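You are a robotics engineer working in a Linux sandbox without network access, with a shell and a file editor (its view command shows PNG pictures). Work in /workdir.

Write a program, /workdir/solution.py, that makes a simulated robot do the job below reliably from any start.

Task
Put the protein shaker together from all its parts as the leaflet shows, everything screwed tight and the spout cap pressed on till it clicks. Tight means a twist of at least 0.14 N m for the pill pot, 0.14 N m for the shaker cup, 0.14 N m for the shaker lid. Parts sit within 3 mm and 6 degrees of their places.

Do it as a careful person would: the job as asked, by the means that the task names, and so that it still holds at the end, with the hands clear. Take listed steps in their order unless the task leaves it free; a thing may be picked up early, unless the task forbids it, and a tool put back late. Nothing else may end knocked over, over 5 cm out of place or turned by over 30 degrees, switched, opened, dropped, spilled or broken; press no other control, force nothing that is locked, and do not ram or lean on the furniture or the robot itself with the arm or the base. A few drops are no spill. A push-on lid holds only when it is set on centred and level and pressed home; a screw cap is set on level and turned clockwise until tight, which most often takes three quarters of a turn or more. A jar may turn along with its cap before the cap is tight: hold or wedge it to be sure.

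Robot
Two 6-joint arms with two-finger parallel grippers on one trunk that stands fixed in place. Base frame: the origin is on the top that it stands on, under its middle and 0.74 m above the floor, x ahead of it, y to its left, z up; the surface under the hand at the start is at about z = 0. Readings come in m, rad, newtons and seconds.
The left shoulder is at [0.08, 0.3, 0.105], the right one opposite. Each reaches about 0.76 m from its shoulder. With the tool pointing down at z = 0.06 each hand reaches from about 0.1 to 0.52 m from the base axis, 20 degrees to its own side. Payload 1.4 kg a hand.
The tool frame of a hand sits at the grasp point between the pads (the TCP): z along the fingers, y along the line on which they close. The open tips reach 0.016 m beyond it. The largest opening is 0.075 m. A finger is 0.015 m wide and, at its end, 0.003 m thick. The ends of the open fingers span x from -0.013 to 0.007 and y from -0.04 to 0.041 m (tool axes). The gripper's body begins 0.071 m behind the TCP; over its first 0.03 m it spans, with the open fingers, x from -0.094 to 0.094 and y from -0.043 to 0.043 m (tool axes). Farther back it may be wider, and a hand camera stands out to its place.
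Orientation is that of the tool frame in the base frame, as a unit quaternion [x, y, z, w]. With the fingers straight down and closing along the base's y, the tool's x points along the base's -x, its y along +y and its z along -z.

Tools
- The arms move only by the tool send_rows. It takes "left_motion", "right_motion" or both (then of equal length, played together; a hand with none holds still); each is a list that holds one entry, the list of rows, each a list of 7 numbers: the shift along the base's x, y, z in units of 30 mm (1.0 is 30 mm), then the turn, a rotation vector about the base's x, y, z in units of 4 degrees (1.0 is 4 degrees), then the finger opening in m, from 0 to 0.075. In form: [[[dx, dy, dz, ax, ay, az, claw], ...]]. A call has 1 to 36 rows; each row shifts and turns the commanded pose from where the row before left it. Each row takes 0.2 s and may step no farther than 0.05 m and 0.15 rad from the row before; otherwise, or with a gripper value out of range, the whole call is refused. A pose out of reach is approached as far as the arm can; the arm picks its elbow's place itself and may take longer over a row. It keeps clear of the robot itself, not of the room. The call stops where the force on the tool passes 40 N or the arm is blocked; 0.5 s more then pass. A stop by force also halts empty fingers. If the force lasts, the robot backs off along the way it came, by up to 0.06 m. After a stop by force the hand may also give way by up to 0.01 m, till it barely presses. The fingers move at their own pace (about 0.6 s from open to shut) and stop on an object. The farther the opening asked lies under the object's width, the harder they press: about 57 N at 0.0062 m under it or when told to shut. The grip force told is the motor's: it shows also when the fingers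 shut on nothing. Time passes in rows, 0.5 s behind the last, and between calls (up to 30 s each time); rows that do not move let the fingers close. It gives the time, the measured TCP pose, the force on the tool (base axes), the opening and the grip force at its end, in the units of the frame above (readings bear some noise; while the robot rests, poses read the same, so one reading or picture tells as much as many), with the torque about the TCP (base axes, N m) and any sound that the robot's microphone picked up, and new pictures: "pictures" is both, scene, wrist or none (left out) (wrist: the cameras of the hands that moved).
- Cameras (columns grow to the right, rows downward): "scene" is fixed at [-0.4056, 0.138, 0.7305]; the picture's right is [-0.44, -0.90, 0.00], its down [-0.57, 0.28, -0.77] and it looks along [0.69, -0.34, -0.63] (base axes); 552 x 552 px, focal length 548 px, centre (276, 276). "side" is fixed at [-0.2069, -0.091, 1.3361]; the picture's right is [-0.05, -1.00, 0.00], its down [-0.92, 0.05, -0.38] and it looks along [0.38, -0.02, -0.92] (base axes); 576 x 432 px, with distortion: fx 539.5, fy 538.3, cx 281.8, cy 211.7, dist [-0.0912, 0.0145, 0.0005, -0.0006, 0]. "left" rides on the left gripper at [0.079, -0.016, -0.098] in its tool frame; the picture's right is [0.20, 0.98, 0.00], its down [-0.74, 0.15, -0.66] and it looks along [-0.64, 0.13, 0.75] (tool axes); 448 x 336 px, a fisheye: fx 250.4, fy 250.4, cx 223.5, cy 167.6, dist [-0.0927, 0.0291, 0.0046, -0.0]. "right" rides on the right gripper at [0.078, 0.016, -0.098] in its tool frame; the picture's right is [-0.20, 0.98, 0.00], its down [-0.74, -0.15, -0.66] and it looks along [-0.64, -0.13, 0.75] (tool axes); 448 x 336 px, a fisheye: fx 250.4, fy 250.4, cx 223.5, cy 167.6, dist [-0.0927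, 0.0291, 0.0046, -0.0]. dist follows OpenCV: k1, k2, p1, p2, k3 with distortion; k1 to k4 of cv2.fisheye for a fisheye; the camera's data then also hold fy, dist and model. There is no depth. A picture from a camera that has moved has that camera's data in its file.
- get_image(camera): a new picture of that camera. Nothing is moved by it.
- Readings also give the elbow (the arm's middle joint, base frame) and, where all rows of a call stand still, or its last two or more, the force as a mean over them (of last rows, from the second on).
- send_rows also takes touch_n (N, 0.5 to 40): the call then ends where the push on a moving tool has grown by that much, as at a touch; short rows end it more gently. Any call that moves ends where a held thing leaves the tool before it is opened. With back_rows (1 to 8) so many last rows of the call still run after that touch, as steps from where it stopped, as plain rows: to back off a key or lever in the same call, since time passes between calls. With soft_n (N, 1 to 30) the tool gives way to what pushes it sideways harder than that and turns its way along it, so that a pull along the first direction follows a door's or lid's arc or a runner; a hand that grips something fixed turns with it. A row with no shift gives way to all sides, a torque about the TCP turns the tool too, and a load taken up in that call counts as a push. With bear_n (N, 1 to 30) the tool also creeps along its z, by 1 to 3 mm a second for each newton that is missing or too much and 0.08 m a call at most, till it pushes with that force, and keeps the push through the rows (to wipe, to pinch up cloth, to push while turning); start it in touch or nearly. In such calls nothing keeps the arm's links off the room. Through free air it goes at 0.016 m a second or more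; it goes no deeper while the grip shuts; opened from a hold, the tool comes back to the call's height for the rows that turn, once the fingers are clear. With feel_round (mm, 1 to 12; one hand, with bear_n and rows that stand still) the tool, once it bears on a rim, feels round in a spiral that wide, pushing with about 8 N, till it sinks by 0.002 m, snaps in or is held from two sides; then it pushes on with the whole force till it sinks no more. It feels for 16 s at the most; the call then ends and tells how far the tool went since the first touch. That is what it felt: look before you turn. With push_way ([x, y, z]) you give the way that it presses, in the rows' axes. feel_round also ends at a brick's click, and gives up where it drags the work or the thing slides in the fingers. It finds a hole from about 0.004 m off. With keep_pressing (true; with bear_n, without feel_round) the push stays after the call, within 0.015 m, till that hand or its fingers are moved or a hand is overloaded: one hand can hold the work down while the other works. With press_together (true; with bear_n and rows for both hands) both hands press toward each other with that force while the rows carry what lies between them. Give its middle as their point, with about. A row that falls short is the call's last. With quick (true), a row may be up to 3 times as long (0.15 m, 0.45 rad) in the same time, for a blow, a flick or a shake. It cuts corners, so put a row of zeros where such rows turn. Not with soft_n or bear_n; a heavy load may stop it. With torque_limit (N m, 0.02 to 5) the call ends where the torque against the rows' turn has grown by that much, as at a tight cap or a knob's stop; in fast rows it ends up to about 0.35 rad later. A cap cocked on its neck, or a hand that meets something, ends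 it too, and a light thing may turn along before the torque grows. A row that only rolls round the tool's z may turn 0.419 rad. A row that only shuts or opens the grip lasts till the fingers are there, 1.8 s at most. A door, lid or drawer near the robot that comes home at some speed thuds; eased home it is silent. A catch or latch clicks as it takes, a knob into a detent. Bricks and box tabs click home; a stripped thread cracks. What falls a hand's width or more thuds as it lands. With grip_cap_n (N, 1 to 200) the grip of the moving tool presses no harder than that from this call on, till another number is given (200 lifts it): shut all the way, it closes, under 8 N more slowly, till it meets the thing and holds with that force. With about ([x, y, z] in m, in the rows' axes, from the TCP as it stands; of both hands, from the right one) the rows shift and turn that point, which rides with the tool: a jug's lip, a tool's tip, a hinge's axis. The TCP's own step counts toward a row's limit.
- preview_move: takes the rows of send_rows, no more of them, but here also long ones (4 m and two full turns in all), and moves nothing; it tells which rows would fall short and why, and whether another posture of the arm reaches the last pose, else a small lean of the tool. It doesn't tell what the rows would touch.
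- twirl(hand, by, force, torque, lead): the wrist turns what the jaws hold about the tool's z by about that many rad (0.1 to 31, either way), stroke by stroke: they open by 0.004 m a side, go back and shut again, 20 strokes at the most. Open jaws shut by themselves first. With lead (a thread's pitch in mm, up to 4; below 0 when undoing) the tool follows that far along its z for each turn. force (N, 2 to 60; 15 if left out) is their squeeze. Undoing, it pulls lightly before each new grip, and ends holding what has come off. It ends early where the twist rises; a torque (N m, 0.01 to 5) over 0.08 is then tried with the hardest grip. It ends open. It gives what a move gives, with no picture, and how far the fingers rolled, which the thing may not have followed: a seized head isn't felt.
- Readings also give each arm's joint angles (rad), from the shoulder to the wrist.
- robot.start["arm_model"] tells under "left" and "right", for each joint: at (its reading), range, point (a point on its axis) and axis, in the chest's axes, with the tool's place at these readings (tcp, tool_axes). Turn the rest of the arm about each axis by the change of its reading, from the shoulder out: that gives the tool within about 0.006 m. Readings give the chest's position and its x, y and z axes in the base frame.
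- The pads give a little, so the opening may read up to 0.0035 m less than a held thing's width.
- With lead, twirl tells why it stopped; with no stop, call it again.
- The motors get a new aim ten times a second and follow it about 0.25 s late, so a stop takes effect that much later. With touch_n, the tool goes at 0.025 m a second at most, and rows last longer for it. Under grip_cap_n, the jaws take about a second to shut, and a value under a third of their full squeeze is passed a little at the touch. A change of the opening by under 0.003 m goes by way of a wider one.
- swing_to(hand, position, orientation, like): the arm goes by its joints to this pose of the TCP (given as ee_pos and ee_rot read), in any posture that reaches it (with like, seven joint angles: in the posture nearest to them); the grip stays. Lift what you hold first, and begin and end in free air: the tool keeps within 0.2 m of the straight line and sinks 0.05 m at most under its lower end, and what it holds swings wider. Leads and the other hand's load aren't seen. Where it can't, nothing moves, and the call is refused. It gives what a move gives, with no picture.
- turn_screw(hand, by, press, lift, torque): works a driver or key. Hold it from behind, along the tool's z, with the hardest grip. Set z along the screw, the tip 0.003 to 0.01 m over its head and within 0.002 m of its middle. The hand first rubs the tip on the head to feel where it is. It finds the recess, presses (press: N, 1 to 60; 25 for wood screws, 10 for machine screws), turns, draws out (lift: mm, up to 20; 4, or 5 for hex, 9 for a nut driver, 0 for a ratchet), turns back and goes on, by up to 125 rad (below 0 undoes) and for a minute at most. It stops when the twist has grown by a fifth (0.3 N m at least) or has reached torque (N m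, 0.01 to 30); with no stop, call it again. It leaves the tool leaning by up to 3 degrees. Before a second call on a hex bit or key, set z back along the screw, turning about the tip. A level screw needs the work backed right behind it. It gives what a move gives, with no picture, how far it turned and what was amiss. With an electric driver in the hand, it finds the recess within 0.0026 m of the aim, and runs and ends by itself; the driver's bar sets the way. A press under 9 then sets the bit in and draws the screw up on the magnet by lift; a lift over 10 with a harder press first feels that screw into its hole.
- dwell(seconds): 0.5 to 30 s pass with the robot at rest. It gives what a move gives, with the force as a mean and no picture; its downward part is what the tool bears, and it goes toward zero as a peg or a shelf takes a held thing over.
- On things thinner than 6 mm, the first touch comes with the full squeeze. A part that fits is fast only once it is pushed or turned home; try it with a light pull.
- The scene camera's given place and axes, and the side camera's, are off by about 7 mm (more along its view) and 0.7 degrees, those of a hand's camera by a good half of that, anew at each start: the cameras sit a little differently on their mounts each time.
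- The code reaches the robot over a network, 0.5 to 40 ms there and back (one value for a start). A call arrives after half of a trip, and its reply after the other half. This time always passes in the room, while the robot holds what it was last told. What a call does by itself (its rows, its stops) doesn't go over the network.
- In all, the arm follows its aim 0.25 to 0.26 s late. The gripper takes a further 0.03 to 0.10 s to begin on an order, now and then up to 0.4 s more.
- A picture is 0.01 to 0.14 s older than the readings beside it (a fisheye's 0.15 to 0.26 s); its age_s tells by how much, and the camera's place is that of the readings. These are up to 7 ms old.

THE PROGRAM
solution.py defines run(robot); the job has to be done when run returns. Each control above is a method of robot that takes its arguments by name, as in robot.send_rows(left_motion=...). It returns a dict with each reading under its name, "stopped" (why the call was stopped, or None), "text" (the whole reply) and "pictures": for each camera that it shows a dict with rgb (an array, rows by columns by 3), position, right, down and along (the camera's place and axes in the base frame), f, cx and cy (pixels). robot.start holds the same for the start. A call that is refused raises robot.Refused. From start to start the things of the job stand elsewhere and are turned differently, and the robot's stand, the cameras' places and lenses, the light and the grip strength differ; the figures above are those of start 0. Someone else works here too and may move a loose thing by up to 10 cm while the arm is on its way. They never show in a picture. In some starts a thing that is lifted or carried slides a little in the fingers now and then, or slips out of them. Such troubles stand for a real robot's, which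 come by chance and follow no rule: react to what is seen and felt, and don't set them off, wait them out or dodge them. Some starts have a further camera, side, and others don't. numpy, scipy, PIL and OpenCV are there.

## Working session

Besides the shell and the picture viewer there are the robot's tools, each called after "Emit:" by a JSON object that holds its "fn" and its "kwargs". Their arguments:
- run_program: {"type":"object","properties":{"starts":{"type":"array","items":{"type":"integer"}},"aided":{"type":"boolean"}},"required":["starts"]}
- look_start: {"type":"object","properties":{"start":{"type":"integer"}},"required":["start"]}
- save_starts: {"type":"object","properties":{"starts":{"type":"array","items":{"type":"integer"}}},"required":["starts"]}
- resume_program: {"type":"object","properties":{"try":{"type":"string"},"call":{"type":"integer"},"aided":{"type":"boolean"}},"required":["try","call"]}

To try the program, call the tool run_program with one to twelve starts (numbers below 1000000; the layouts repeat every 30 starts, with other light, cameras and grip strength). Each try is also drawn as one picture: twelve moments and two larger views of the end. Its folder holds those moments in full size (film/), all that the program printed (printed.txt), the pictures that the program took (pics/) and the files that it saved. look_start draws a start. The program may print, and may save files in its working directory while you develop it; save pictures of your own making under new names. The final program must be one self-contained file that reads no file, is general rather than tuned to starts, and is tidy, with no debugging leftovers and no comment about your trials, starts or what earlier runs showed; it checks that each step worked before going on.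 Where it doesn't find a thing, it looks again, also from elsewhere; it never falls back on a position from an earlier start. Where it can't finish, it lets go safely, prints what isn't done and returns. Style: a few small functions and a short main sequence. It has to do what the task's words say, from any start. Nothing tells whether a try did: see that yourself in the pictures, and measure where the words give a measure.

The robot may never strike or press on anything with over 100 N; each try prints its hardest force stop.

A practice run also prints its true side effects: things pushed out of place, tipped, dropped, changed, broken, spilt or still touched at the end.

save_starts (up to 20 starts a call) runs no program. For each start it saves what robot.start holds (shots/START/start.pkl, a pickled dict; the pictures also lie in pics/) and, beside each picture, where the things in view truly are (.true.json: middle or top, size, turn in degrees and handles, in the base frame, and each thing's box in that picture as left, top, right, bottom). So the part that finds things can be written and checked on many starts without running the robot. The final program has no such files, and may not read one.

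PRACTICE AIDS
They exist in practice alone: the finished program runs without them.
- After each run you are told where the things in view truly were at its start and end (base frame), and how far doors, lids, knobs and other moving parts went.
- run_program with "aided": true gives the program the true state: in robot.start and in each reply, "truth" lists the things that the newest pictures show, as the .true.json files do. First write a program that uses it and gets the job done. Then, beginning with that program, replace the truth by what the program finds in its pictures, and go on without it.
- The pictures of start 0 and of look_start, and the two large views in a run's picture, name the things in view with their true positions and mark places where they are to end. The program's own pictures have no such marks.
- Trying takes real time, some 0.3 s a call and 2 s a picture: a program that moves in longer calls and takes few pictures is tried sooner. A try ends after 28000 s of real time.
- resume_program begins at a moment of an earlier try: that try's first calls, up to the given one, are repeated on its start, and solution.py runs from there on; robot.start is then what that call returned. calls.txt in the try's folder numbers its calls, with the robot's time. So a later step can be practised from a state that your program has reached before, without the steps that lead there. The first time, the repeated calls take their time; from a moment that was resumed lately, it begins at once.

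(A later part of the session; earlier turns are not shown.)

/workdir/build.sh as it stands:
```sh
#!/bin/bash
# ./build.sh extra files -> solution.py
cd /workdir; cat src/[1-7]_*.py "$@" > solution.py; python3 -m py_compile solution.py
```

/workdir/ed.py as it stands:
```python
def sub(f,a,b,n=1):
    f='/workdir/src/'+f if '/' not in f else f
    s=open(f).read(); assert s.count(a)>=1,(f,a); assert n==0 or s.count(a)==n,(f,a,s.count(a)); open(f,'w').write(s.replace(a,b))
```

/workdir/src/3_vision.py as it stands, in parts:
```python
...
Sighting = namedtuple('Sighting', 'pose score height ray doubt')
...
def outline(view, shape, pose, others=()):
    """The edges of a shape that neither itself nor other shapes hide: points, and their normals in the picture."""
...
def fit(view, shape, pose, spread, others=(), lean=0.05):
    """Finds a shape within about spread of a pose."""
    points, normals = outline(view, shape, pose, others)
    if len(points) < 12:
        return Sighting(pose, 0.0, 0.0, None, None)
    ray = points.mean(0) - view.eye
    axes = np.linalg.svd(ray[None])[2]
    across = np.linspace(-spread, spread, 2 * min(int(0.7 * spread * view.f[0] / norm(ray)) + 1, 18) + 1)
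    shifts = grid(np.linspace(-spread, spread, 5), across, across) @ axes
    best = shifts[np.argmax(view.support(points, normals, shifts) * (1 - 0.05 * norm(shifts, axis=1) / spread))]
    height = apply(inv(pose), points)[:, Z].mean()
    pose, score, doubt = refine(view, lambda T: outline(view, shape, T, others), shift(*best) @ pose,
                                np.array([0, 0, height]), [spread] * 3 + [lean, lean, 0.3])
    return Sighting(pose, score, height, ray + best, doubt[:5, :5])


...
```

```bash
cd /workdir && cat src/7_*.py
```

```text
# ---------------------------------------------------------------- choosing how to do a step

Pick = namedtuple('Pick', 'room arm grip tilt side')
Twist = namedtuple('Twist', 'room holder hold tilt stroke')
ENOUGH, AMPLE, HOVER = 0.003, 0.02, 0.02

# For each screwed part: where one hand may hold the shaker (height in mm, tilt), and the tilts of the hand that turns.
HOLDS = {PILL_POT: ([(22, -45)], (61, 65, -55)),
         CUP: ([(54, -60)], (30, 45, 60)),
         LID: ([(95, 75), (112, 85), (100, -65)], (35, 47, 60))}


def rise(bench, part):
    """How far above its grip the open hand is clear of a part."""
    return max(part.height - part.grip.z + 0.025, 0.045)


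def bearing_of(arm, pose):
    return np.arctan2(*(pose - arm.base)[[Y, X], 3])


def wrapped(angle):
    return np.angle(np.exp(1j * angle))


def roomiest(arm, poses, rooms):
    """Which of some poses of the hand has room and points the most nearly away from the shoulder."""
    return np.argmax(np.minimum(rooms, AMPLE) - 0.003 * np.abs(wrapped(heading(poses) - bearing_of(arm, poses[0]))))


def room_from_above(bench, arm, poses, grip, skip, height):
    """The room that the hand has at poses of a grip, and on its way down to them."""
    q = arm.solve(np.stack([poses, shift(z=height) @ poses]))
    return bench.room(arm, q, grip.gape, skip, other=bench.other(arm).rest).min(0)


def best_pick(bench, arm, part, grip, tilt):
    poses = bench.pose(part) @ grip.poses(tilt)
    rooms = room_from_above(bench, arm, poses, grip, [part], rise(bench, part))
    k = roomiest(arm, poses, np.where(np.abs(poses[:, Z, Y]) < 0.1, rooms, -1))
    return Pick(rooms[k], arm, grip, tilt, grip.sides[k])


def seat_of(bench, part):
    return bench.pose(bench.shaker)[:3, 3] + [0, 0, part.seat]


def clearance(bench, part):
    """How far over its seat a part is carried."""
    return bench.shaker.height + HOVER - part.seat


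def seat_rooms(bench, arm, part, hand):
    """Poses of a hand, given in a part's frame, as it holds the part on the shaker, and the room at each."""
    poses = shift(*seat_of(bench, part)) @ turn(Z, ROUND) @ hand
    return poses, room_from_above(bench, arm, poses, part.grip, [part, bench.shaker], clearance(bench, part))


def drawn_back(pose):
    return pose @ shift(z=-0.06)


def best_twist(bench, part):
    """How one hand had best hold the shaker while the other screws a part on: the longer the stroke the better."""
    def rooms_at(arm, poses, gape, other):
        return bench.room(arm, arm.solve(np.stack([poses, drawn_back(poses)])), gape, [part, bench.shaker], other=other).min(0)

    (ways, tilts), foot = HOLDS[part], shift(*seat_of(bench, POWDER_POT))
    holds = np.concatenate([Grip(z, 58).poses(tilt * DEG) for z, tilt in ways])
    options = [(-1, Twist(-1, None, None, 0, None))]
    for holder, turner in (bench.arms, bench.arms[::-1]):
        holding = rooms_at(holder, foot @ holds, OPEN, turner.rest)
        for k in np.flatnonzero(holding > min(holding.max(), ENOUGH) - 0.001) if holding.max() > -1 else ():
            sides = heading(holds[k]) + np.arange(0, 360, 10) * DEG
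            grips = shift(*seat_of(bench, part)) @ np.stack([part.grip.poses(tilt * DEG, sides) for tilt in tilts])
            rooms = np.minimum(rooms_at(turner, grips, part.grip.gape, holder.solve(foot @ holds[k])), holding[k])
            for steps in range(1, 12):
                rooms = np.minimum(rooms, np.roll(rooms, 1, 1))
                i, j = np.unravel_index(rooms.argmax(), rooms.shape)
                twist = Twist(rooms[i, j], holder, holds[k], tilts[i] * DEG, sides[j] - np.array([0, steps * 10 * DEG]))
                options += [(min(twist.room, 0.012) + 0.003 * np.log(steps), twist)] * (steps > 3)
    return max(options, key=lambda option: option[0])[1]


def plan(bench, part):
    """The pick that leaves the most room for bringing a part to the shaker, and the room there is at the shaker."""
    picks, at_shaker = [Pick(-1, None, None, 0, 0)], -1
    twisting = best_twist(bench, part).room if part in HOLDS else 1
    for arm in bench.arms:
        for tilt in part.tilts:
            seating = seat_rooms(bench, arm, part, part.grip.poses(tilt, 0))[1].max()
            if seating > -1:
                pick = best_pick(bench, arm, part, part.grip, tilt)
                picks.append(pick._replace(room=min(seating, pick.room, AMPLE) - 0.004 * (tilt - part.tilts[0])))
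                at_shaker = max(at_shaker, seating)
    best = max(picks, key=lambda pick: pick.room)
    return best._replace(room=min(best.room, twisting)), min(at_shaker, twisting)


@contextmanager
def supposing(bench):
    """Whatever is noted in this block is forgotten at its end."""
    kept = bench.shaker, bench.done, bench.standing, bench.state.copy(), bench.doubt.copy()
    bench.standing = dict(bench.standing)
    try:
        yield
    finally:
        bench.shaker, bench.done, bench.standing, bench.state[:], bench.doubt = kept


def site_worth(bench):
    """How well the steps that are left could be done with the shaker where it is."""
    worth = 0.0
    with supposing(bench):
        for part in PARTS[bench.done:]:
            best, at_shaker = plan(bench, part)
            if at_shaker < -0.03:
                return -1
            worth += 3 * min(at_shaker, 0.012) + 0.5 * max(best.room, -0.01) - 0.02 * (best.room < ENOUGH)
            bench.build(bench.done + 1)
    return worth


def free_spots(bench, part):
    """Places on the bare table with room for a part and the fingers round it."""
    spots = grid(np.arange(0.12, 0.5, 0.035), np.arange(-0.42, 0.43, 0.035), [0.0])
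    posts = np.vstack([bench.posts(other) for other in bench.standing if other is not part] + [[0, 0, 0.05, 0]])
    clear = np.minimum(bench.surroundings.distance(spots + [0, 0, 0.02]), (cdist(spots[:, :2], posts[:, :2]) - posts[:, 2]).min(1))
    return spots[clear > part.reach + 0.025]


def best_spot(bench, arm, part, hand, worth):
    """The worth of the best place for a part that an arm holds, its hand given in the part's frame, and the part's pose there."""
    places = shift(*free_spots(bench, part).T)[:, None] @ turn(Z, ROUND)
    options = [(-1, None)]
    for poses, rooms in zip(places, room_from_above(bench, arm, places @ hand, part.waist, [part], rise(bench, part))):
        k = roomiest(arm, poses @ hand, rooms)
        if rooms[k] > ENOUGH:
            with supposing(bench):
                bench.note(part, poses[k], 0.01)
                options.append((worth(bench) + 0.1 * min(rooms[k] - AMPLE, 0), poses[k]))
    return max(options, key=lambda option: option[0])


# ---------------------------------------------------------------- looking closely

def sight_load(bench, arm, trust=0.0):
    """Measures how the load sits in the hand, and gives the picture. Its distance counts in full only if it has slid."""
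    view = arm.view()
    pose = arm.pose @ arm.held
    seen = fit(view, arm.load.shape, pose, 0.006, bench.hiding([]), lean=0.03)
    if seen.score < 0.25:
        note_load(arm, seen, None, None, None, None)
        return view
    point, change = np.array([0, 0, seen.height]), inv(pose) @ seen.pose
    moved = apply(seen.pose, point) - apply(pose, point)
    along = seen.ray * (moved @ seen.ray) / (seen.ray @ seen.ray)
    slid = norm(moved - along) > 0.0025 or change[Z, Z] < np.cos(4 * DEG)
    pose = seen.pose if slid else shift(*(moved - (1 - trust) * along)) @ pose @ turn(Z, heading(change))
    note_load(arm, seen, moved - along, along, change, slid)
    arm.held = inv(arm.pose) @ pose
    return view


def point_seen(seen, height):
    """A point on the axis of a thing that was seen, and how unsure it is."""
    lever = height - seen.height
    J = np.c_[np.eye(3), [0, -lever, 0], [lever, 0, 0]]
    doubt = J @ seen.doubt @ J.T + np.outer(seen.ray, seen.ray) * 0.015**2 + np.eye(3) * (0.001 * norm(seen.ray))**2
    return apply(seen.pose, np.array([0, 0, height])), doubt


def off_seat(bench, part, pose, seat, views):
    """How far a part is off its seat, and how unsure that is, from the pictures that show it and the shaker.

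    The pose and the seat are first guesses."""
    guess, others, below = pose[:3, 3] - seat, bench.hiding([bench.shaker, part]), bench.shaker.shape
    level, weight, total = part.seat + guess[Z], np.eye(3) / 0.03**2, np.zeros(3)
    both = Shape(np.vstack([below.tubes, part.shape.tubes[part.shape.tubes[:, 4] == 0] + [0, 0, level, level, 0]]))
    for view in views:
        where = fit(view, both, bench.pose(bench.shaker), 0.01, others, lean=0.02).pose
        there = frame(apply(where, np.array([0, 0, level])), pose[:3, :3])
        shaker = fit(view, below, where, 0.004, others + [(part.shape, there)], lean=0.015)
        seen = fit(view, part.shape, there, 0.005, others + [(below, shaker.pose)], lean=0.02)
        if min(shaker.score, seen.score) > 0.2:
            (axis, doubt), (foot, more) = point_seen(shaker, level), point_seen(seen, 0)
            weight, total = weight + inv(doubt + more), total + inv(doubt + more) @ (foot - axis - guess * [1, 1, 0])
            note_eye(view, shaker, seen, foot - axis + [0, 0, guess[Z]])
    if not total.any():
        raise Trouble(f'the {part.name} is not seen at the shaker')
    return guess + inv(weight) @ total, inv(weight)


def watch(bench, eye, point, unsure):
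    """Puts a hand where its camera sees a point across a direction, clear of the other hand, which will come down."""
    arm = bench.other(eye)
    side, tilt, far = grid(ROUND, np.array([15, 30, 42, 55]) * DEG, [0.19, 0.23, 0.28, 0.35, 0.45]).T
    cameras = turn(Z, side) @ turn(Y, np.pi - tilt) @ frame(np.zeros(3), eye.mount[:3, :3]) @ shift(z=-far)
    q, rays = eye.solve(shift(*point) @ cameras @ inv(eye.mount)), cameras[:, :3, Z]
    lowest = arm.solve(shift(z=-clearance(bench, arm.load)) @ arm.pose)
    room = np.min([bench.room(eye, q, other=other) for other in (arm.q, np.where(np.isnan(lowest), arm.q, lowest))], 0)
    centres, radii = arm.balls(arm.q, arm.read('width'), [arm.load])
    centres = centres - point - [0, 0, HOVER - 0.003]
    along = np.clip(rays @ centres.T, -far[:, None], 0)
    clear = (norm(centres - along[..., None] * rays[:, None], axis=-1) - radii).min(1)
    for shape, pose in bench.hiding([bench.shaker]):
        clear[shape.hides(apply(inv(pose), point - far[:, None] * rays), apply(inv(pose), point), -0.015)] = -1
    worth = norm(np.cross(rays, unsure / norm(unsure)), axis=1) / far * ramp(clear, -0.015, 0.015) + 0.1
    k = np.argmax(worth * ramp(room, 0.008, 0.025))
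    note('watch', np.degrees([side[k], tilt[k]]), far[k], 'worth %.1f room %.3f clear %.3f' % (worth[k], room[k], clear[k]))
    if room[k] > 0.008:
        eye.opening = OPEN
        travel(bench, eye, chain(q[k], eye.base)[-1])


# ---------------------------------------------------------------- handling

def close_on(arm, part, grip, force=200):
    arm.grip(0, force)
    if not -0.005 < arm.read('width') - grip.width < 0.0025:
        raise Trouble(f'the fingers missed the {part.name}')


def pick(bench, part, choice):
    """Brings the open hand over a part and looks. Lifts the part if it is as it was thought to be, and tells whether."""
    arm, grip, height = choice.arm, choice.grip, rise(bench, part)
    before = bench.pose(part) @ grip.poses(choice.tilt, choice.side)
    park(bench, bench.other(arm))
    arm.opening = grip.gape
    travel(bench, arm, shift(z=height) @ before)
    if part not in bench.measure(arm.view(), near=0.25):
        note('not seen', part.name)
        search(bench, [part], 2)
        return False
    pose = bench.pose(part)
    hand = min(pose @ grip.poses(choice.tilt), key=lambda T: norm(difference(before, T)[3:]))
    if norm(difference(before, hand) / np.repeat([0.012, 10 * DEG], 3), np.inf) > 1:
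        note('elsewhere', part.name)
        return False
    arm.glide(shift(z=height - 0.012) @ hand, rest=0)
    arm.glide(hand, pace=0.4)
    close_on(arm, part, grip)
    arm.load, arm.held = part, inv(arm.pose) @ pose
    del bench.standing[part]
    arm.glide(shift(z=height) @ hand, pace=0.4)
    sight_load(bench, arm, trust=0.3)
    return True


def let_go(arm, height, gap=0.014):
    arm.load = None
    arm.grip(arm.read('width') + gap)
    arm.glide(shift(z=height) @ arm.target, pace=0.4)


def set_down(bench, arm, place):
    part, foot, side = arm.load, place[:3, 3], heading(place @ inv(arm.held))
    travel(bench, arm, carry(arm, foot + [0, 0, rise(bench, part)], side))
    sight_load(bench, arm)
    arm.glide(carry(arm, foot + [0, 0, 0.007], side), pace=0.4, rest=0)
    arm.glide(carry(arm, foot - [0, 0, 0.001], side), pace=0.1)
    pose = arm.pose @ arm.held
    bench.note(part, shift(*pose[:2, 3]) @ turn(Z, heading(pose)), 0.003)
    let_go(arm, rise(bench, part))
    bench.measure(arm.view(), near=0.25)


def relocate(bench, part, worth, gain=0.002):
    """Moves a part, with whichever arm can, to the spot that is worth the most. Tells whether there is a better one."""
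    least = worth(bench) + gain
    for arm in sorted(bench.arms, key=lambda arm: norm((bench.pose(part) - arm.base)[:2, 3])):
        choices = [best_pick(bench, arm, part, grip, tilt * DEG) for grip in (part.grip, part.waist) for tilt in (0, 15, 30, 45)]
        choice = max(choices, key=lambda c: min(c.room, 0.012) - 0.005 * c.tilt)
        if choice.room > 0:
            value, place = best_spot(bench, arm, part, choice.grip.poses(choice.tilt, choice.side), worth)
            note('relocate', part.name, arm.name, least, value)
            if value > least:
                if pick(bench, part, choice):
                    set_down(bench, arm, place)
                return True
    return False


def make_room(bench, part, room):
    """Moves whatever leaves more room for a part's step: a thing that is in the way, else the part, else the shaker."""
    def room_without(other):
        with supposing(bench):
            del bench.standing[other]
            return room(bench)

    def away(other):
        return lambda b: min(room(b), 0.012) + 0.02 * min(norm((b.pose(other) - b.pose(b.shaker))[:2, 3]), 0.25)

    rooms = {other: room_without(other) for other in bench.standing if other not in (part, bench.shaker)}
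    in_way = [other for other in sorted(rooms, key=rooms.get, reverse=True) if rooms[other] > room(bench)]
    clearing = [other for other in in_way if rooms[other] > ENOUGH]
    for other in clearing + [part] * (part in bench.standing) + in_way[len(clearing):]:
        if relocate(bench, other, away(other), 0.006 if other is part else 0.002):
            return
    if part not in bench.standing or not relocate(bench, bench.shaker, site_worth):
        raise Trouble(f'there is no room to put the {part.name} on')


def fetch(bench, part):
    """Picks a part up with an arm that can bring it to the shaker, after moving things if there is none. Gives the arm."""
    for _ in range(8):
        choice, _ = plan(bench, part)
        if choice.room < ENOUGH:
            make_room(bench, part, lambda b: plan(b, part)[0].room)
        elif pick(bench, part, choice):
            return choice.arm
    raise Trouble(f'the {part.name} cannot be fetched')


def take_hold(bench, arm, hand, grip, force):
    """Grips the shaker from the side, going by a close look at it. The hand is given against the shaker's foot."""
    arm.opening = grip.gape
    travel(bench, arm, drawn_back(shift(*seat_of(bench, POWDER_POT)) @ hand))
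    if bench.shaker not in bench.measure(arm.view(), near=0.25):
        raise Trouble('the shaker is not seen where it should be')
    pose = shift(*seat_of(bench, POWDER_POT)) @ hand
    arm.glide(drawn_back(pose), rest=0)
    arm.home_in(pose)
    close_on(arm, bench.shaker, grip, force)
    trace('hold', arm, POWDER_POT, np.zeros(3))


def back_off(arm):
    arm.grip(arm.read('width') + 0.018)
    arm.glide(drawn_back(arm.target), pace=0.4)


# ---------------------------------------------------------------- the steps

PITCH, THREAD = 0.003, 0.0045
HOLDING, TIGHT = 25, 0.3

# How far over its seat the lowering of a part ends: on its thread, on the spout, or where the fingers would meet the rim.
SET_AT = {SCOOP: 0.015, PILL_POT: THREAD, CUP: THREAD, LID: THREAD, CAP: 0.002}


def measure_seat(bench, arm, seat):
    """How far the load is off its seat, and how unsure that is, by the cameras of both hands."""
    views = sight_load(bench, arm), bench.other(arm).view()
    arm.blot(views[1])
    off, doubt = off_seat(bench, arm.load, arm.pose @ arm.held, seat, views)
    trace(f'sd {np.sqrt(np.diag(doubt)) * 1e3}', arm, arm.load, off)
    return off, doubt


def line_up(bench, arm, side, rim):
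    """Brings the load in line with the shaker and just over its rim. Gives the seat as that arm has to aim at it."""
    seat, doubt = seat_of(bench, arm.load), np.eye(3) * 0.003**2
    for height in (0.016, 0.008, 0.003, 0.003, 0.003, 0.003):
        arm.home_in(carry(arm, seat + [0, 0, rim + height], side))
        off, noise = measure_seat(bench, arm, seat)
        gain = doubt @ inv(doubt + noise)
        step = gain @ ((arm.pose @ arm.held)[:3, 3] - off - seat)
        seat, doubt = seat + step, doubt - gain @ doubt + np.eye(3) * 0.0004**2
        sizes, ways = np.linalg.eigh(doubt[:2, :2])
        if sizes[1] > 0.0012**2 and height > 0.005:
            watch(bench, bench.other(arm), seat + [0, 0, rim], np.r_[ways[:, 1], 0])
        elif height < 0.005 and norm(step[:2]) < 0.0005:
            break
    return seat


def lower(bench, arm, side, height):
    """Lines the load up and lowers it to a height over its seat; again if it is seen to catch on the rim."""
    rim = bench.shaker.height - arm.load.seat
    mouth = seat_of(bench, arm.load) + [0, 0, rim]
    watch(bench, bench.other(arm), mouth, mouth - (arm.pose @ arm.mount)[:3, 3])
    for _ in range(3):
        seat, past = line_up(bench, arm, side, rim), max(rim - 0.005, height)
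        for level in (rim + 0.001, past):
            arm.home_in(carry(arm, seat + [0, 0, level], side), (1, 1, 0), pace=0.1)
        off, _ = measure_seat(bench, arm, seat)
        if off[Z] < past + 0.0025 and (arm.pose @ arm.held)[Z, Z] > np.cos(4 * DEG):
            arm.home_in(carry(arm, seat + [0, 0, height], side), (1, 1, 0), pace=0.1)
            trace('lowered', arm, arm.load, np.array([0, 0, height]))
            return seat
        arm.glide(shift(z=HOVER) @ arm.target, pace=0.3)
    raise Trouble(f'the {arm.load.name} does not go on')


def press_home(arm, pose):
    """Bears down harder and harder till the load is heard to snap on."""
    for push in (6, 11, 16, 21, 27, 34):
        arm.glide(pose, pace=0.15, push=push)
        trace(f'push {push}', arm, arm.load, np.zeros(3))
        snapped = 'snap' in arm.reply['text'] or 'click' in arm.reply['text']
        if snapped:
            break
    arm.glide(pose, pace=0.15)
    if not snapped:
        raise Trouble(f'the {arm.load.name} does not click')


def check_seated(bench, part, height, turned=0.0):
    """Makes sure by the cameras of both hands that a part is in line with the shaker, at most a height over its seat."""
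    seat = seat_of(bench, part)
    off, doubt = off_seat(bench, part, shift(*seat + [0, 0, height]) @ turn(Z, turned), seat, [arm.view() for arm in bench.arms])
    trace(f'seated sd {np.sqrt(np.diag(doubt)) * 1e3}', bench.arms[0], part, off)
    if np.any(np.abs(off - [0, 0, height]) > 0.003 + np.sqrt(np.diag(doubt))):
        raise Trouble(f'the {part.name} does not sit right')


def put_on(bench, part):
    """Lays a part in or on the shaker; presses it home if it is the cap."""
    arm = fetch(bench, part)
    poses, rooms = seat_rooms(bench, arm, part, inv(arm.held))
    side = heading(poses[roomiest(arm, poses, rooms)])
    travel(bench, arm, carry(arm, seat_of(bench, part) + [0, 0, clearance(bench, part)], side))
    seat = lower(bench, arm, side, SET_AT.get(part, 0))
    if part is CAP:
        press_home(arm, carry(arm, seat, side))
    turned = heading(arm.pose @ arm.held)
    let_go(arm, clearance(bench, part), 0.008 if part.grip.width < 0.02 else 0.014)
    check_seated(bench, part, THREAD * (part in HOLDS), turned)
    bench.build(bench.done + 1, THREAD * (part in HOLDS))


def wind(bench, arm, part, twist):
    """Turns a part clockwise, stroke by stroke and down its thread, till the twist rises as soon as a stroke begins."""
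    def swivel(start, end, **options):
        sides = np.linspace(start, end, 30)
        heights = np.maximum(THREAD - PITCH * (turned + np.maximum(start - sides, 0)) / (2 * np.pi), 0)
        arm.follow(angles(shift(z=heights) @ shift(*seat) @ part.grip.poses(twist.tilt, sides), arm.base), **options)

    (first, last), seat, turned = twist.stroke, seat_of(bench, part), 0.0
    while turned < 900 * DEG:
        try:
            swivel(first, last, push=4, pace=0.5, torque_limit=TIGHT)
        except Trouble as stop:
            if 'torque' not in str(stop):
                raise
        arm.glide(arm.target, rest=0)
        gone = wrapped(first - heading(arm.pose))
        trace(f'stroke {np.degrees(gone):.0f} of {np.degrees(turned):.0f}', arm, part, np.zeros(3))
        if gone < 20 * DEG:
            return
        turned += gone
        arm.grip(part.grip.gape)
        swivel(first - gone, first)
        close_on(arm, part, part.grip)
    raise Trouble(f'the {part.name} does not get tight')


def tighten(bench, part):
    """Screws a part that is set on its thread tight, while the other hand holds the shaker."""
    twist = best_twist(bench, part)
    if twist.room < 0:
        make_room(bench, part, lambda b: best_twist(b, part).room)
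        return tighten(bench, part)
    holder, turner = twist.holder, bench.other(twist.holder)
    note('twist', holder.name, twist.room * 1e3, np.degrees([heading(twist.hold), twist.tilt, *twist.stroke]))
    park(bench, turner)
    take_hold(bench, holder, twist.hold, POWDER_POT.grip, HOLDING)
    take_hold(bench, turner, shift(z=part.seat + THREAD) @ part.grip.poses(twist.tilt, twist.stroke[0]), part.grip, 200)
    wind(bench, turner, part, twist)
    for arm in (turner, holder):
        back_off(arm)
    with supposing(bench):
        bench.build(bench.done - 1)
        check_seated(bench, part, 0)
    bench.build(bench.done)


def choose_site(bench, _):
    """Moves the powder pot, while it is empty, if there is a much better place for putting the shaker together."""
    for _ in range(3):
        if not relocate(bench, bench.shaker, site_worth, 0.015):
            return


STEPS = [(choose_site, POWDER_POT), (put_on, SCOOP), (put_on, PILL_POT), (tighten, PILL_POT), (put_on, DIVIDER),
         (put_on, CUP), (tighten, CUP), (put_on, LOOP), (put_on, GRID), (put_on, LID), (tighten, LID), (put_on, CAP)]


def run(robot):
    bench = Bench(robot)
    survey(bench)
    for step, part in STEPS:
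        note('==', step.__name__, part.name)
        step(bench, part)
    for arm in bench.arms:
        park(bench, arm)
```

```bash
cd /workdir && cat src/dev.py seats.py seatev.py
```

```text
# ================================================================ practice only
import pickle, time as _time, traceback, builtins
np.set_printoptions(precision=1, suppress=True, linewidth=200)
LOG, LINES, TRUTH = [], [], {}
TN = {'scoop': 'powder scoop', 'divider': 'pill divider', 'cup': 'shaker cup', 'lid': 'shaker lid', 'shaker': 'powder pot'}
def note(*a):
    LINES.append(f'#{len(LOG)-1} ' + ' '.join(f'{x:.3f}' if isinstance(x, float) else str(x) for x in a))
    if globals().get('REPLAY'): builtins.print(LINES[-1])
def print(*a, **k):
    note('PRINT', *a)
    if not globals().get('REPLAY'): builtins.print(LINES[-1][:170])
class Spy:
    def __init__(s, robot):
        s.robot, s.start, s.Refused = robot, robot.start, robot.Refused
        s.keep('start', {}, robot.start)
    def keep(s, name, kw, r):
        LOG.append((name, kw, r))
        for t in r.get('truth') or []: TRUTH[t['name']] = t
        x = [l for l in r['text'].split('\n') if not l.startswith(('left_', 'right_', 'chest', 'time', 'right joints', 'left joints', 'truth', 'taken'))]
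        if any(x) and name != 'start': note('TEXT', ' / '.join(x)[:200])
        return r
    def __getattr__(s, name):
        return lambda **kw: s.keep(name, kw, getattr(s.robot, name)(**kw))
def true_pose(part):
    t = TRUTH[TN.get(part.name, part.name)]; yaw = np.radians(t['yaw'] + 90 * (part is DIVIDER))
    return shift(*t['centre'][:2], t['foot_top_z'][0]) @ turn(Z, yaw) @ shift(-{LOOP: 0.013, DIVIDER: 0.005}.get(part, 0))
_run = run
def run(robot):
    t = _time.process_time()
    try: _run(Spy(robot))
    except Exception: note(traceback.format_exc()); builtins.print('#', len(LOG), traceback.format_exc()[-330:])
    builtins.print('calls', len(LOG), 'cpu %.0f' % (_time.process_time() - t))
    if not globals().get('REPLAY'): pickle.dump(LOG, open('log.pkl', 'wb')); open('trace.txt', 'w').write('\n'.join(LINES) + '\n')
def trace(tag, arm, part, off):
    r = arm.reply; d = difference(arm.aim, arm.reading); s = ''
    if TRUTH and r.get('truth') and TN.get(part.name, part.name) in [t['name'] for t in r['truth']]:
        below = {SCOOP: POWDER_POT, PILL_POT: POWDER_POT, DIVIDER: PILL_POT, CUP: PILL_POT, CAP: LID}.get(part, CUP)
        a, b = (TRUTH[TN.get(p.name, p.name)] for p in (part, below))
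        rel = true_pose(part)[:3, 3] if part is POWDER_POT else (true_pose(part) - true_pose(below))[:3, 3] - [0, 0, part.seat - below.seat]
        s = f"true {rel * 1e3} tilt {a['tilt']} {b['tilt']} yaw {a['yaw']} {b['yaw']}"
    note(arm.name[0], tag, off * 1e3, 'lag', d[:3] * 1e3, 'F', arm.read('force'), 'Tz', arm.read('ft_torque')[2], 'w', arm.read('width'), s)
def note_load(arm, seen, across, along, change, slid):
    if slid is None: note('LOAD NOT SEEN', 'score %.2f' % seen.score)
    elif slid: note('SLID', across * 1e3, along * 1e3, 'lean %.1f' % np.degrees(np.arccos(min(change[2, 2], 1))), 'score %.2f' % seen.score)
def note_eye(view, shaker, seen, off):
    note(f'      {view.arm.name[0]} eye s {shaker.score:.2f} {seen.score:.2f}', off * 1e3)
# python3 seats.py RUN [a b]: replays with the run's own solution.py but evaluates the CURRENT off_seat on the same pictures
import sys,io,contextlib; from tools import *
RUN=sys.argv[1]; A,B=(int(sys.argv[2]),int(sys.argv[3])) if len(sys.argv)>3 else (0,10**6)
REC=log(RUN)
class Done(BaseException): pass
class Fake:
    Refused=ValueError
    def __init__(s): s.start=REC[0][2]; s.k=0
    def __getattr__(s,name):
        def f(**kw):
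            s.k+=1
            if s.k>=len(REC): raise Done
            return REC[s.k][2]
        return f
O={'REPLAY':True}; exec(compile(open(f'runs/{RUN}/solution.py').read(),'old','exec'),O)
cases=[]; F=Fake()
def dump(bench,part,pose,seat,views):
    r=bench.arms[0].robot
    tr={t['name']:t for t in (r.robot.last if hasattr(r,'last_') else [])}
    cases.append(dict(k=F.k,part=part.name,done=bench.done,pose=pose.copy(),seat=seat.copy(),truth=dict(O['TRUTH']),leaflet=bench.surroundings.leaflet,
      standing={p.name:bench.pose(p) for p in bench.standing},
      arms={a.name:dict(pose=a.pose,width=float(a.read('width')),load=bool(a.load)) for a in bench.arms},
      views=[dict(pic=v.arm.reply['pictures'][v.arm.name],pose=v.pose.copy(),name=v.arm.name) for v in views]))
    return _off(bench,part,pose,seat,views)
_off=O['off_seat']; O['off_seat']=dump
with contextlib.redirect_stdout(io.StringIO()):
    try: O['run'](F)
    except Done: pass
os.makedirs('cases',exist_ok=True); pickle.dump(cases,open(f'cases/{RUN}.pkl','wb')); print(RUN,len(cases))
# python3 seatev.py RUN.. : current off_seat on saved cases (seats.py)
import sys; from tools import *
REPLAY=True; exec(open('solution.py').read()); import types
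V=os.environ.get('V'); DRAW=os.environ.get('DRAW'); IMS=[]
if not V: note=lambda *a:None
_fit=fit
def fit(view,shape,pose,spread,others=(),*a,**kw):
    s=_fit(view,shape,pose,spread,others,*a,**kw)
    if DRAW and str(c['k']) in DRAW.split(',') and s.doubt is not None:
        P,_=outline(view,shape,s.pose,others)
        if len(P):
            uv=view.project(P); m=(uv.min(0)+uv.max(0))/2; h=max(np.ptp(uv,axis=0).max()/2+10,25); z=110/h
            im=gam(crop(np.clip(view.image,0,255).astype(np.uint8),m,h,z)).copy()[:219,:219]
            for u in (uv-m+h)*z: cv2.circle(im,(int(round(u[0])),int(round(u[1]))),1,(255,255,0),-1)
            cv2.putText(im,f"#{c['k']} s{s.score:.2f} {(s.pose-pose)[:3,3]*1e3}",(2,14),0,0.38,(255,255,255),1); IMS.append(im)
    return s
BY={p.name:p for p in PARTS}; E={}
for R in sys.argv[1:]:
  for c in pickle.load(open(f'cases/{R}.pkl','rb')):
    if DRAW and str(c['k']) not in DRAW.split(','): continue
    part=BY[c['part']]; b=Bench.__new__(Bench); b.state=np.zeros(42); b.doubt=np.eye(42); b.standing={}; b.done=c['done']; b.shaker=stack(PARTS[:b.done])
    b.surroundings=types.SimpleNamespace(leaflet=c['leaflet'])
    for n,T in c['standing'].items(): b.note(BY.get(n,b.shaker),T,0.001)
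    arms={n:types.SimpleNamespace(name=n,pose=a['pose'],read=lambda w,a=a:a['width'],load=a['load']) for n,a in c['arms'].items()}
    views=[]
    for v in c['views']:
        view=View(v['pic'],v['pose']); view.arm=arms[v['name']]; views.append(view)
        for a in arms.values():
            if a is view.arm or a.load: Arm.blot(a,view)
    TRUTH.clear(); TRUTH.update(c['truth']); below={SCOOP: POWDER_POT, PILL_POT: POWDER_POT, DIVIDER: PILL_POT, CUP: PILL_POT, CAP: LID}.get(part, CUP)
    true=(true_pose(part)-true_pose(below))[:3,3]-[0,0,part.seat-below.seat]
    pose=c['pose']; seat=c['seat'].copy(); old={'026':{DIVIDER:51.5,CUP:68,LOOP:212,GRID:221.4,LID:220,CAP:234}}.get(R[:3],{})
    if part in old: seat[2]+=part.seat-old[part]*MM
    try: off,doubt=off_seat(b,part,pose,seat,views)
    except Trouble as e: builtins.print(R,c['k'],e); continue
    e=(off-true)*1e3; sd=np.sqrt(np.diag(doubt))*1e3; E.setdefault(part.name,[]).append(np.r_[e,sd])
    if V or (np.abs(e)>1.3+1.5*sd).any(): builtins.print(R,c['k'],part.name,'err',e,'sd',sd,'true',true*1e3)
for n,e in E.items():
    e=np.array(e); ok=e[:,3:5].max(1)<1; builtins.print(n.ljust(12),len(e),ok.sum(),'rms(two eyes)',np.sqrt((e[ok,:3]**2).mean(0)) if ok.any() else '','mean z %.1f'%e[ok,2].mean() if ok.any() else '','rms(one)',np.sqrt((e[~ok,:3]**2).mean(0)) if (~ok).any() else '')
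if IMS: sheet(IMS[:24],6,'v/a.png')
```

```bash
cd /workdir && sed -i "/r=bench.arms\[0\].robot/d; /tr={t\['name'\]:t for t in (r.robot/d" seats.py && (python3 seats.py 026_start17 & python3 seats.py 027_start17; wait) && ls runs | tail -8 && cat tools.py ed.py fake.py dry.sh
```

```text
027_start17 10
026_start17 50
022_start4
023_start4
024_start17
024_start3
025_start17
026_start17
027_start17
027_start4
import pickle, json, numpy as np, cv2, glob, os
from PIL import Image
def load(s): return pickle.load(open(f'/workdir/shots/{s}/start.pkl','rb'))
def truth(s):
    T={}
    for f in glob.glob(f'/workdir/shots/{s}/pics/*.true.json'):
        for t in json.load(open(f))['things']: T.setdefault(t['name'],t)
    return T
def sheet(ims,cols,fn,scale=1.0):
    h=max(i.shape[0] for i in ims); w=max(i.shape[1] for i in ims)
    rows=(len(ims)+cols-1)//cols
    S=np.zeros((rows*h,cols*w,3),np.uint8)
    for k,i in enumerate(ims):
        S[(k//cols)*h:(k//cols)*h+i.shape[0],(k%cols)*w:(k%cols)*w+i.shape[1]]=i
    if scale!=1: S=cv2.resize(S,None,fx=scale,fy=scale,interpolation=cv2.INTER_CUBIC if scale>1 else cv2.INTER_AREA)
    Image.fromarray(S).save(fn)
def log(run): return pickle.load(open(f'/workdir/runs/{run}/log.pkl','rb'))
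def crop(im,c,h,s):
    M=np.array([[s,0,s*(h-c[0])],[0,s,s*(h-c[1])]],float)
    return cv2.warpAffine(im,M,(int(2*h*s),int(2*h*s)),flags=cv2.INTER_CUBIC)
def gam(im,g=0.7): return (255*(im/255.)**g).astype(np.uint8)
def sub(f,a,b,n=1):
    f='/workdir/src/'+f if '/' not in f else f
    s=open(f).read(); assert s.count(a)>=1,(f,a); assert n==0 or s.count(a)==n,(f,a,s.count(a)); open(f,'w').write(s.replace(a,b))
# kinematic dry run without pictures: python3 fake.py starts...
import sys, time; from tools import *
REPLAY=True
exec(open('solution.py').read())
class Fake:
    Refused=ValueError
    def __init__(s,k):
        s.start=load(k); s.start['pictures'].pop('side') if os.environ.get('NOSIDE') else 0; s.start['truth']=list(truth(k).values()); s.r=dict(s.start); s.r['text']=''; s.r['text']=''; s.r['stopped']=None; s.r['truth']=None; s.n=0
    def send_rows(s,**kw):
        r=dict(s.r)
        for h in ('left','right'):
            for row in kw.get(h+'_motion',[[]])[0]:
                assert np.linalg.norm(row[:3])*.03<.05 and np.linalg.norm(row[3:6])*np.radians(4)<.15,row
                if row[6]>0: r[h+'_width']=row[6]
                r[h+'_ee_pos']=np.array(r[h+'_ee_pos'])+np.array(row[:3])*.03
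                r[h+'_ee_rot']=(Rotation.from_rotvec(np.radians(4)*np.array(row[3:6]))*Rotation.from_quat(r[h+'_ee_rot'])).as_quat()
            sd=1 if h=='left' else -1; q=angles(frame(np.array(r[h+'_ee_pos']),Rotation.from_quat(r[h+'_ee_rot']).as_matrix()),shift(0.06,0.3*sd,0.1053))
            r[h+'_joint angles']=[-sd*q[0],q[1],0,q[2],q[3],-sd*q[4]+np.pi/2,-sd*q[5]]
        s.r=r; return r
def survey(b):
    global B; B=b
    for p in [b.shaker]+PARTS[1:]: b.note(p,true_pose(p),0.003)
    S=b.surroundings; bare=np.ones(MAP.shape[:2],bool)
    x,y,_=np.moveaxis(apply(inv(S.leaflet),MAP.reshape(-1,3)).reshape(MAP.shape),-1,0)
    bare=(x<0)&(cv2.morphologyEx(S.table.astype(np.uint8),cv2.MORPH_CLOSE,np.ones((41,41)))>0)
    mine=[TN.get(p.name,p.name) for p in PARTS]
    for n,t in TRUTH.items():
        if n not in mine and 'leaflet' not in n: bare&=norm(MAP[...,:2]-t['centre'][:2],axis=-1)>min(max(t['size'][:2])/2,0.05)
    S.mark_bare(bare)
    for a in b.arms: park(b,a)
Bench.measure=lambda s,v,near=0:list(s.standing)
_view=Arm.view
Arm.view=lambda s,fresh=True:None if fresh else _view(s,False)
off_seat=lambda bench,part,pose,seat,views:(pose[:3,3]-seat,np.eye(3)*1e-8)
check_seated=lambda *a:None
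sight_load=lambda *a,**k:None
def close_on(arm,part,grip,force=0): arm.robot.robot.r[arm.name+'_width']=grip.width; arm.grip(0)
press_home=lambda *a:None
trace=lambda *a:None
def wind(bench,arm,part,twist):
    arm.follow(angles(shift(*seat_of(bench,part))@part.grip.poses(twist.tilt,np.linspace(*twist.stroke,30)),arm.base))
_p=builtins.print
_pick=pick
def pick(b,p,c): _p(f'{p.name[:5]} {c.arm.name[0]}{c.tilt/DEG:.0f} {c.room*1e3:.0f}',end='; '); return _pick(b,p,c)
_sd=set_down
def set_down(b,a,place): _p('MOVE to',(place[:2,3]*1e3).round(),end='; '); _sd(b,a,place)
def note(*a):
    if a[0]=='twist': _p(f'<{a[1][0]} {a[2]:.0f} t{a[3][1]:.0f} s{a[3][2]-a[3][3]:.0f}>',end=' ')
    elif a[0]=='PRINT' or os.environ.get('V'): _p(*a,end='; ')
def print(*a): _p('!',*a,end='; ')
exec(open("dbg.py").read())
for k in sys.argv[1:]: TRUTH.clear(); LOG.clear(); _p('start',k,end=': '); run(Fake(int(k)))
#!/bin/bash
cd /workdir; A=(); B=(); i=0; for s in "$@"; do if (( i++ % 2 )); then B+=($s); else A+=($s); fi; done
(OMP_NUM_THREADS=1 python3 fake.py "${A[@]}" > /tmp/a.txt 2>&1 & OMP_NUM_THREADS=1 python3 fake.py "${B[@]}" > /tmp/b.txt 2>&1; wait); cat /tmp/a.txt /tmp/b.txt | grep -v '^ *File\|^$\|^ *[~^]\+$\|^    [a-z]' | sed 's/Traceback (most recent call last)://'
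```

```bash
cd /workdir && ./build.sh src/dev.py && python3 seatev.py 026_start17 027_start17
```

```text
026_start17 399 carry loop err [ 1.8 -2.3 -0.6] sd [0.6 0.5 0.5] true [-2.4  2.9 20.1]
026_start17 468 mixing grid err [0.1 0.1 2.1] sd [0.6 0.5 0.5] true [0.  0.  0.3]
026_start17 614 the spout cap is not seen at the shaker
026_start17 617 spout cap err [-1.1  0.5 -6.5] sd [2.4 1.8 1.4] true [0.  0.  0.5]
027_start17 76 scoop err [-1.   1.4  3.3] sd [0.4 0.4 0.6] true [ 1.  0. 50.]
027_start17 88 scoop err [-1.   0.3  2.5] sd [0.4 0.4 0.6] true [ 1.  0. 37.]
027_start17 98 scoop err [-2.5  3.   6.5] sd [0.6 0.6 0.8] true [ 1. -1.  0.]
027_start17 144 pill pot err [ 0.3  0.1 -4.3] sd [0.5 0.4 0.7] true [0. 0. 5.]
scoop        10 9 rms(two eyes) [1.1 1.2 2.8] mean z 2.3 rms(one) [0.1 0.6 2.3]
pill pot     10 10 rms(two eyes) [0.5 0.5 1.7] mean z -0.0 rms(one) 
divider      6 3 rms(two eyes) [0.8 0.6 1. ] mean z -0.6 rms(one) [1.3 0.7 2. ]
cup          7 0 rms(two eyes)   rms(one) [2.6 4.3 0.7]
carry loop   8 8 rms(two eyes) [1.  1.1 0.7] mean z -0.4 rms(one) 
mixing grid  5 4 rms(two eyes) [0.3 0.3 1.1] mean z 0.5 rms(one) [0.3 0.8 0.6]
lid          5 5 rms(two eyes) [0.6 0.6 0.3] mean z 0.0 rms(one) 
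spout cap    8 7 rms(two eyes) [0.7 0.4 0.5] mean z -0.5 rms(one) [1.1 0.5 6.5]
```

```bash
cd /workdir && DRAW=76,98,144 python3 seatev.py 027_start17 | head -5
```

```text
027_start17 76 scoop err [-1.   1.4  3.3] sd [0.4 0.4 0.6] true [ 1.  0. 50.]
027_start17 98 scoop err [-2.5  3.   6.5] sd [0.6 0.6 0.8] true [ 1. -1.  0.]
027_start17 144 pill pot err [ 0.3  0.1 -4.3] sd [0.5 0.4 0.7] true [0. 0. 5.]
scoop        2 2 rms(two eyes) [1.9 2.4 5.1] mean z 4.9 rms(one) 
pill pot     1 1 rms(two eyes) [0.3 0.1 4.3] mean z -4.3 rms(one) 
```

View /workdir/v/a.png

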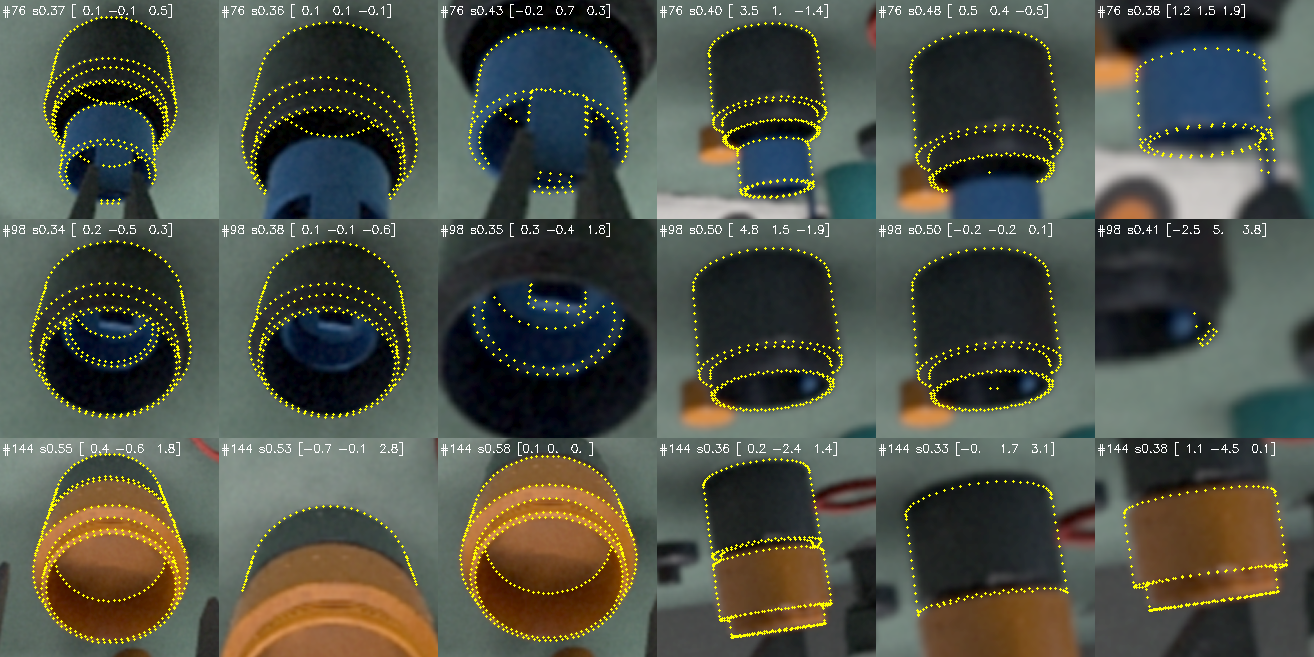

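```bash
cd /workdir && python3 - <<'E'
from ed import sub
sub('3_vision.py',"""    return Sighting(pose, score, height, ray + best, doubt[:5, :5])""",
"""    shown = len(points) / len(outline(view, shape, pose)[0] if others else points)
    return Sighting(pose, score * min(1, 4 * shown), height, ray + best, doubt[:5, :5])""")
E
sed -i 's|shown = len(points) / len(outline(view, shape, pose)\[0\] if others else points)|shown = len(points) / max(len(outline(view, shape, pose)[0]), len(points))|' src/3_vision.py
./build.sh src/dev.py && python3 seatev.py 026_start17 027_start17; cat dbg.py; cat runs/027_start4/trace.txt | tail -20 | cut -c1-220
```

```text
026_start17 399 carry loop err [ 1.8 -2.3 -0.6] sd [0.6 0.5 0.5] true [-2.4  2.9 20.1]
026_start17 468 mixing grid err [-4.6  3.5  6.1] sd [2.1 1.6 1.7] true [0.  0.  0.3]
026_start17 614 the spout cap is not seen at the shaker
026_start17 617 spout cap err [-1.1  0.5 -6.5] sd [2.4 1.8 1.4] true [0.  0.  0.5]
027_start17 76 scoop err [-1.   1.4  3.3] sd [0.4 0.4 0.6] true [ 1.  0. 50.]
027_start17 88 scoop err [-1.   0.3  2.5] sd [0.4 0.4 0.6] true [ 1.  0. 37.]
027_start17 144 pill pot err [ 0.3  0.1 -4.3] sd [0.5 0.4 0.7] true [0. 0. 5.]
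scoop        10 8 rms(two eyes) [0.8 0.7 1.9] mean z 1.8 rms(one) [0.5 0.6 2.3]
pill pot     10 10 rms(two eyes) [0.5 0.5 1.7] mean z -0.0 rms(one) 
divider      6 3 rms(two eyes) [0.8 0.6 1. ] mean z -0.6 rms(one) [1.3 0.7 2. ]
cup          7 0 rms(two eyes)   rms(one) [2.6 4.3 0.7]
carry loop   8 8 rms(two eyes) [1.  1.1 0.7] mean z -0.4 rms(one) 
mixing grid  5 3 rms(two eyes) [0.3 0.3 0.2] mean z -0.1 rms(one) [3.2 2.5 4.3]
lid          5 5 rms(two eyes) [0.6 0.6 0.3] mean z 0.0 rms(one) 
spout cap    8 7 rms(two eyes) [0.7 0.4 0.5] mean z -0.5 rms(one) [1.1 0.5 6.5]

    step(bench, part)
    ~~~~^^^^^^^^^^^^^
  File "solution.py", line 1455, in put_on
    seat = lower(bench, arm, side, SET_AT.get(part, 0))
  File "solution.py", line 1413, in lower
    watch(bench, bench.other(arm), mouth, mouth - (arm.pose @ arm.mount)[:3, 3])
    ~~~~~^^^^^^^^^^^^^^^^^^^^^^^^^^^^^^^^^^^^^^^^^^^^^^^^^^^^^^^^^^^^^^^^^^^^^^^
  File "solution.py", line 1255, in watch
    travel(bench, eye, chain(q[k], eye.base)[-1])
    ~~~~~~^^^^^^^^^^^^^^^^^^^^^^^^^^^^^^^^^^^^^^^
  File "solution.py", line 953, in travel
    arm.follow(Pathfinder(bench, arm).route(goal), pace=0.35 if arm.load is bench.shaker else 0.8, rest=2)
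    ~~~~~~~~~~^^^^^^^^^^^^^^^^^^^^^^^^^^^^^^^^^^^^^^^^^^^^^^^^^^^^^^^^^^^^^^^^^^^^^^^^^^^^^^^^^^^^^^^^^^^^
  File "solution.py", line 657, in follow
    self.send(chain(path, self.plinth)[-1], **options)
    ~~~~~~~~~^^^^^^^^^^^^^^^^^^^^^^^^^^^^^^^^^^^^^^^^^
  File "solution.py", line 639, in send
    raise Trouble(self.reply['stopped'] or f'the {self.name} arm cannot reach')
<run_path>.Trouble: the left arm cannot reach
```

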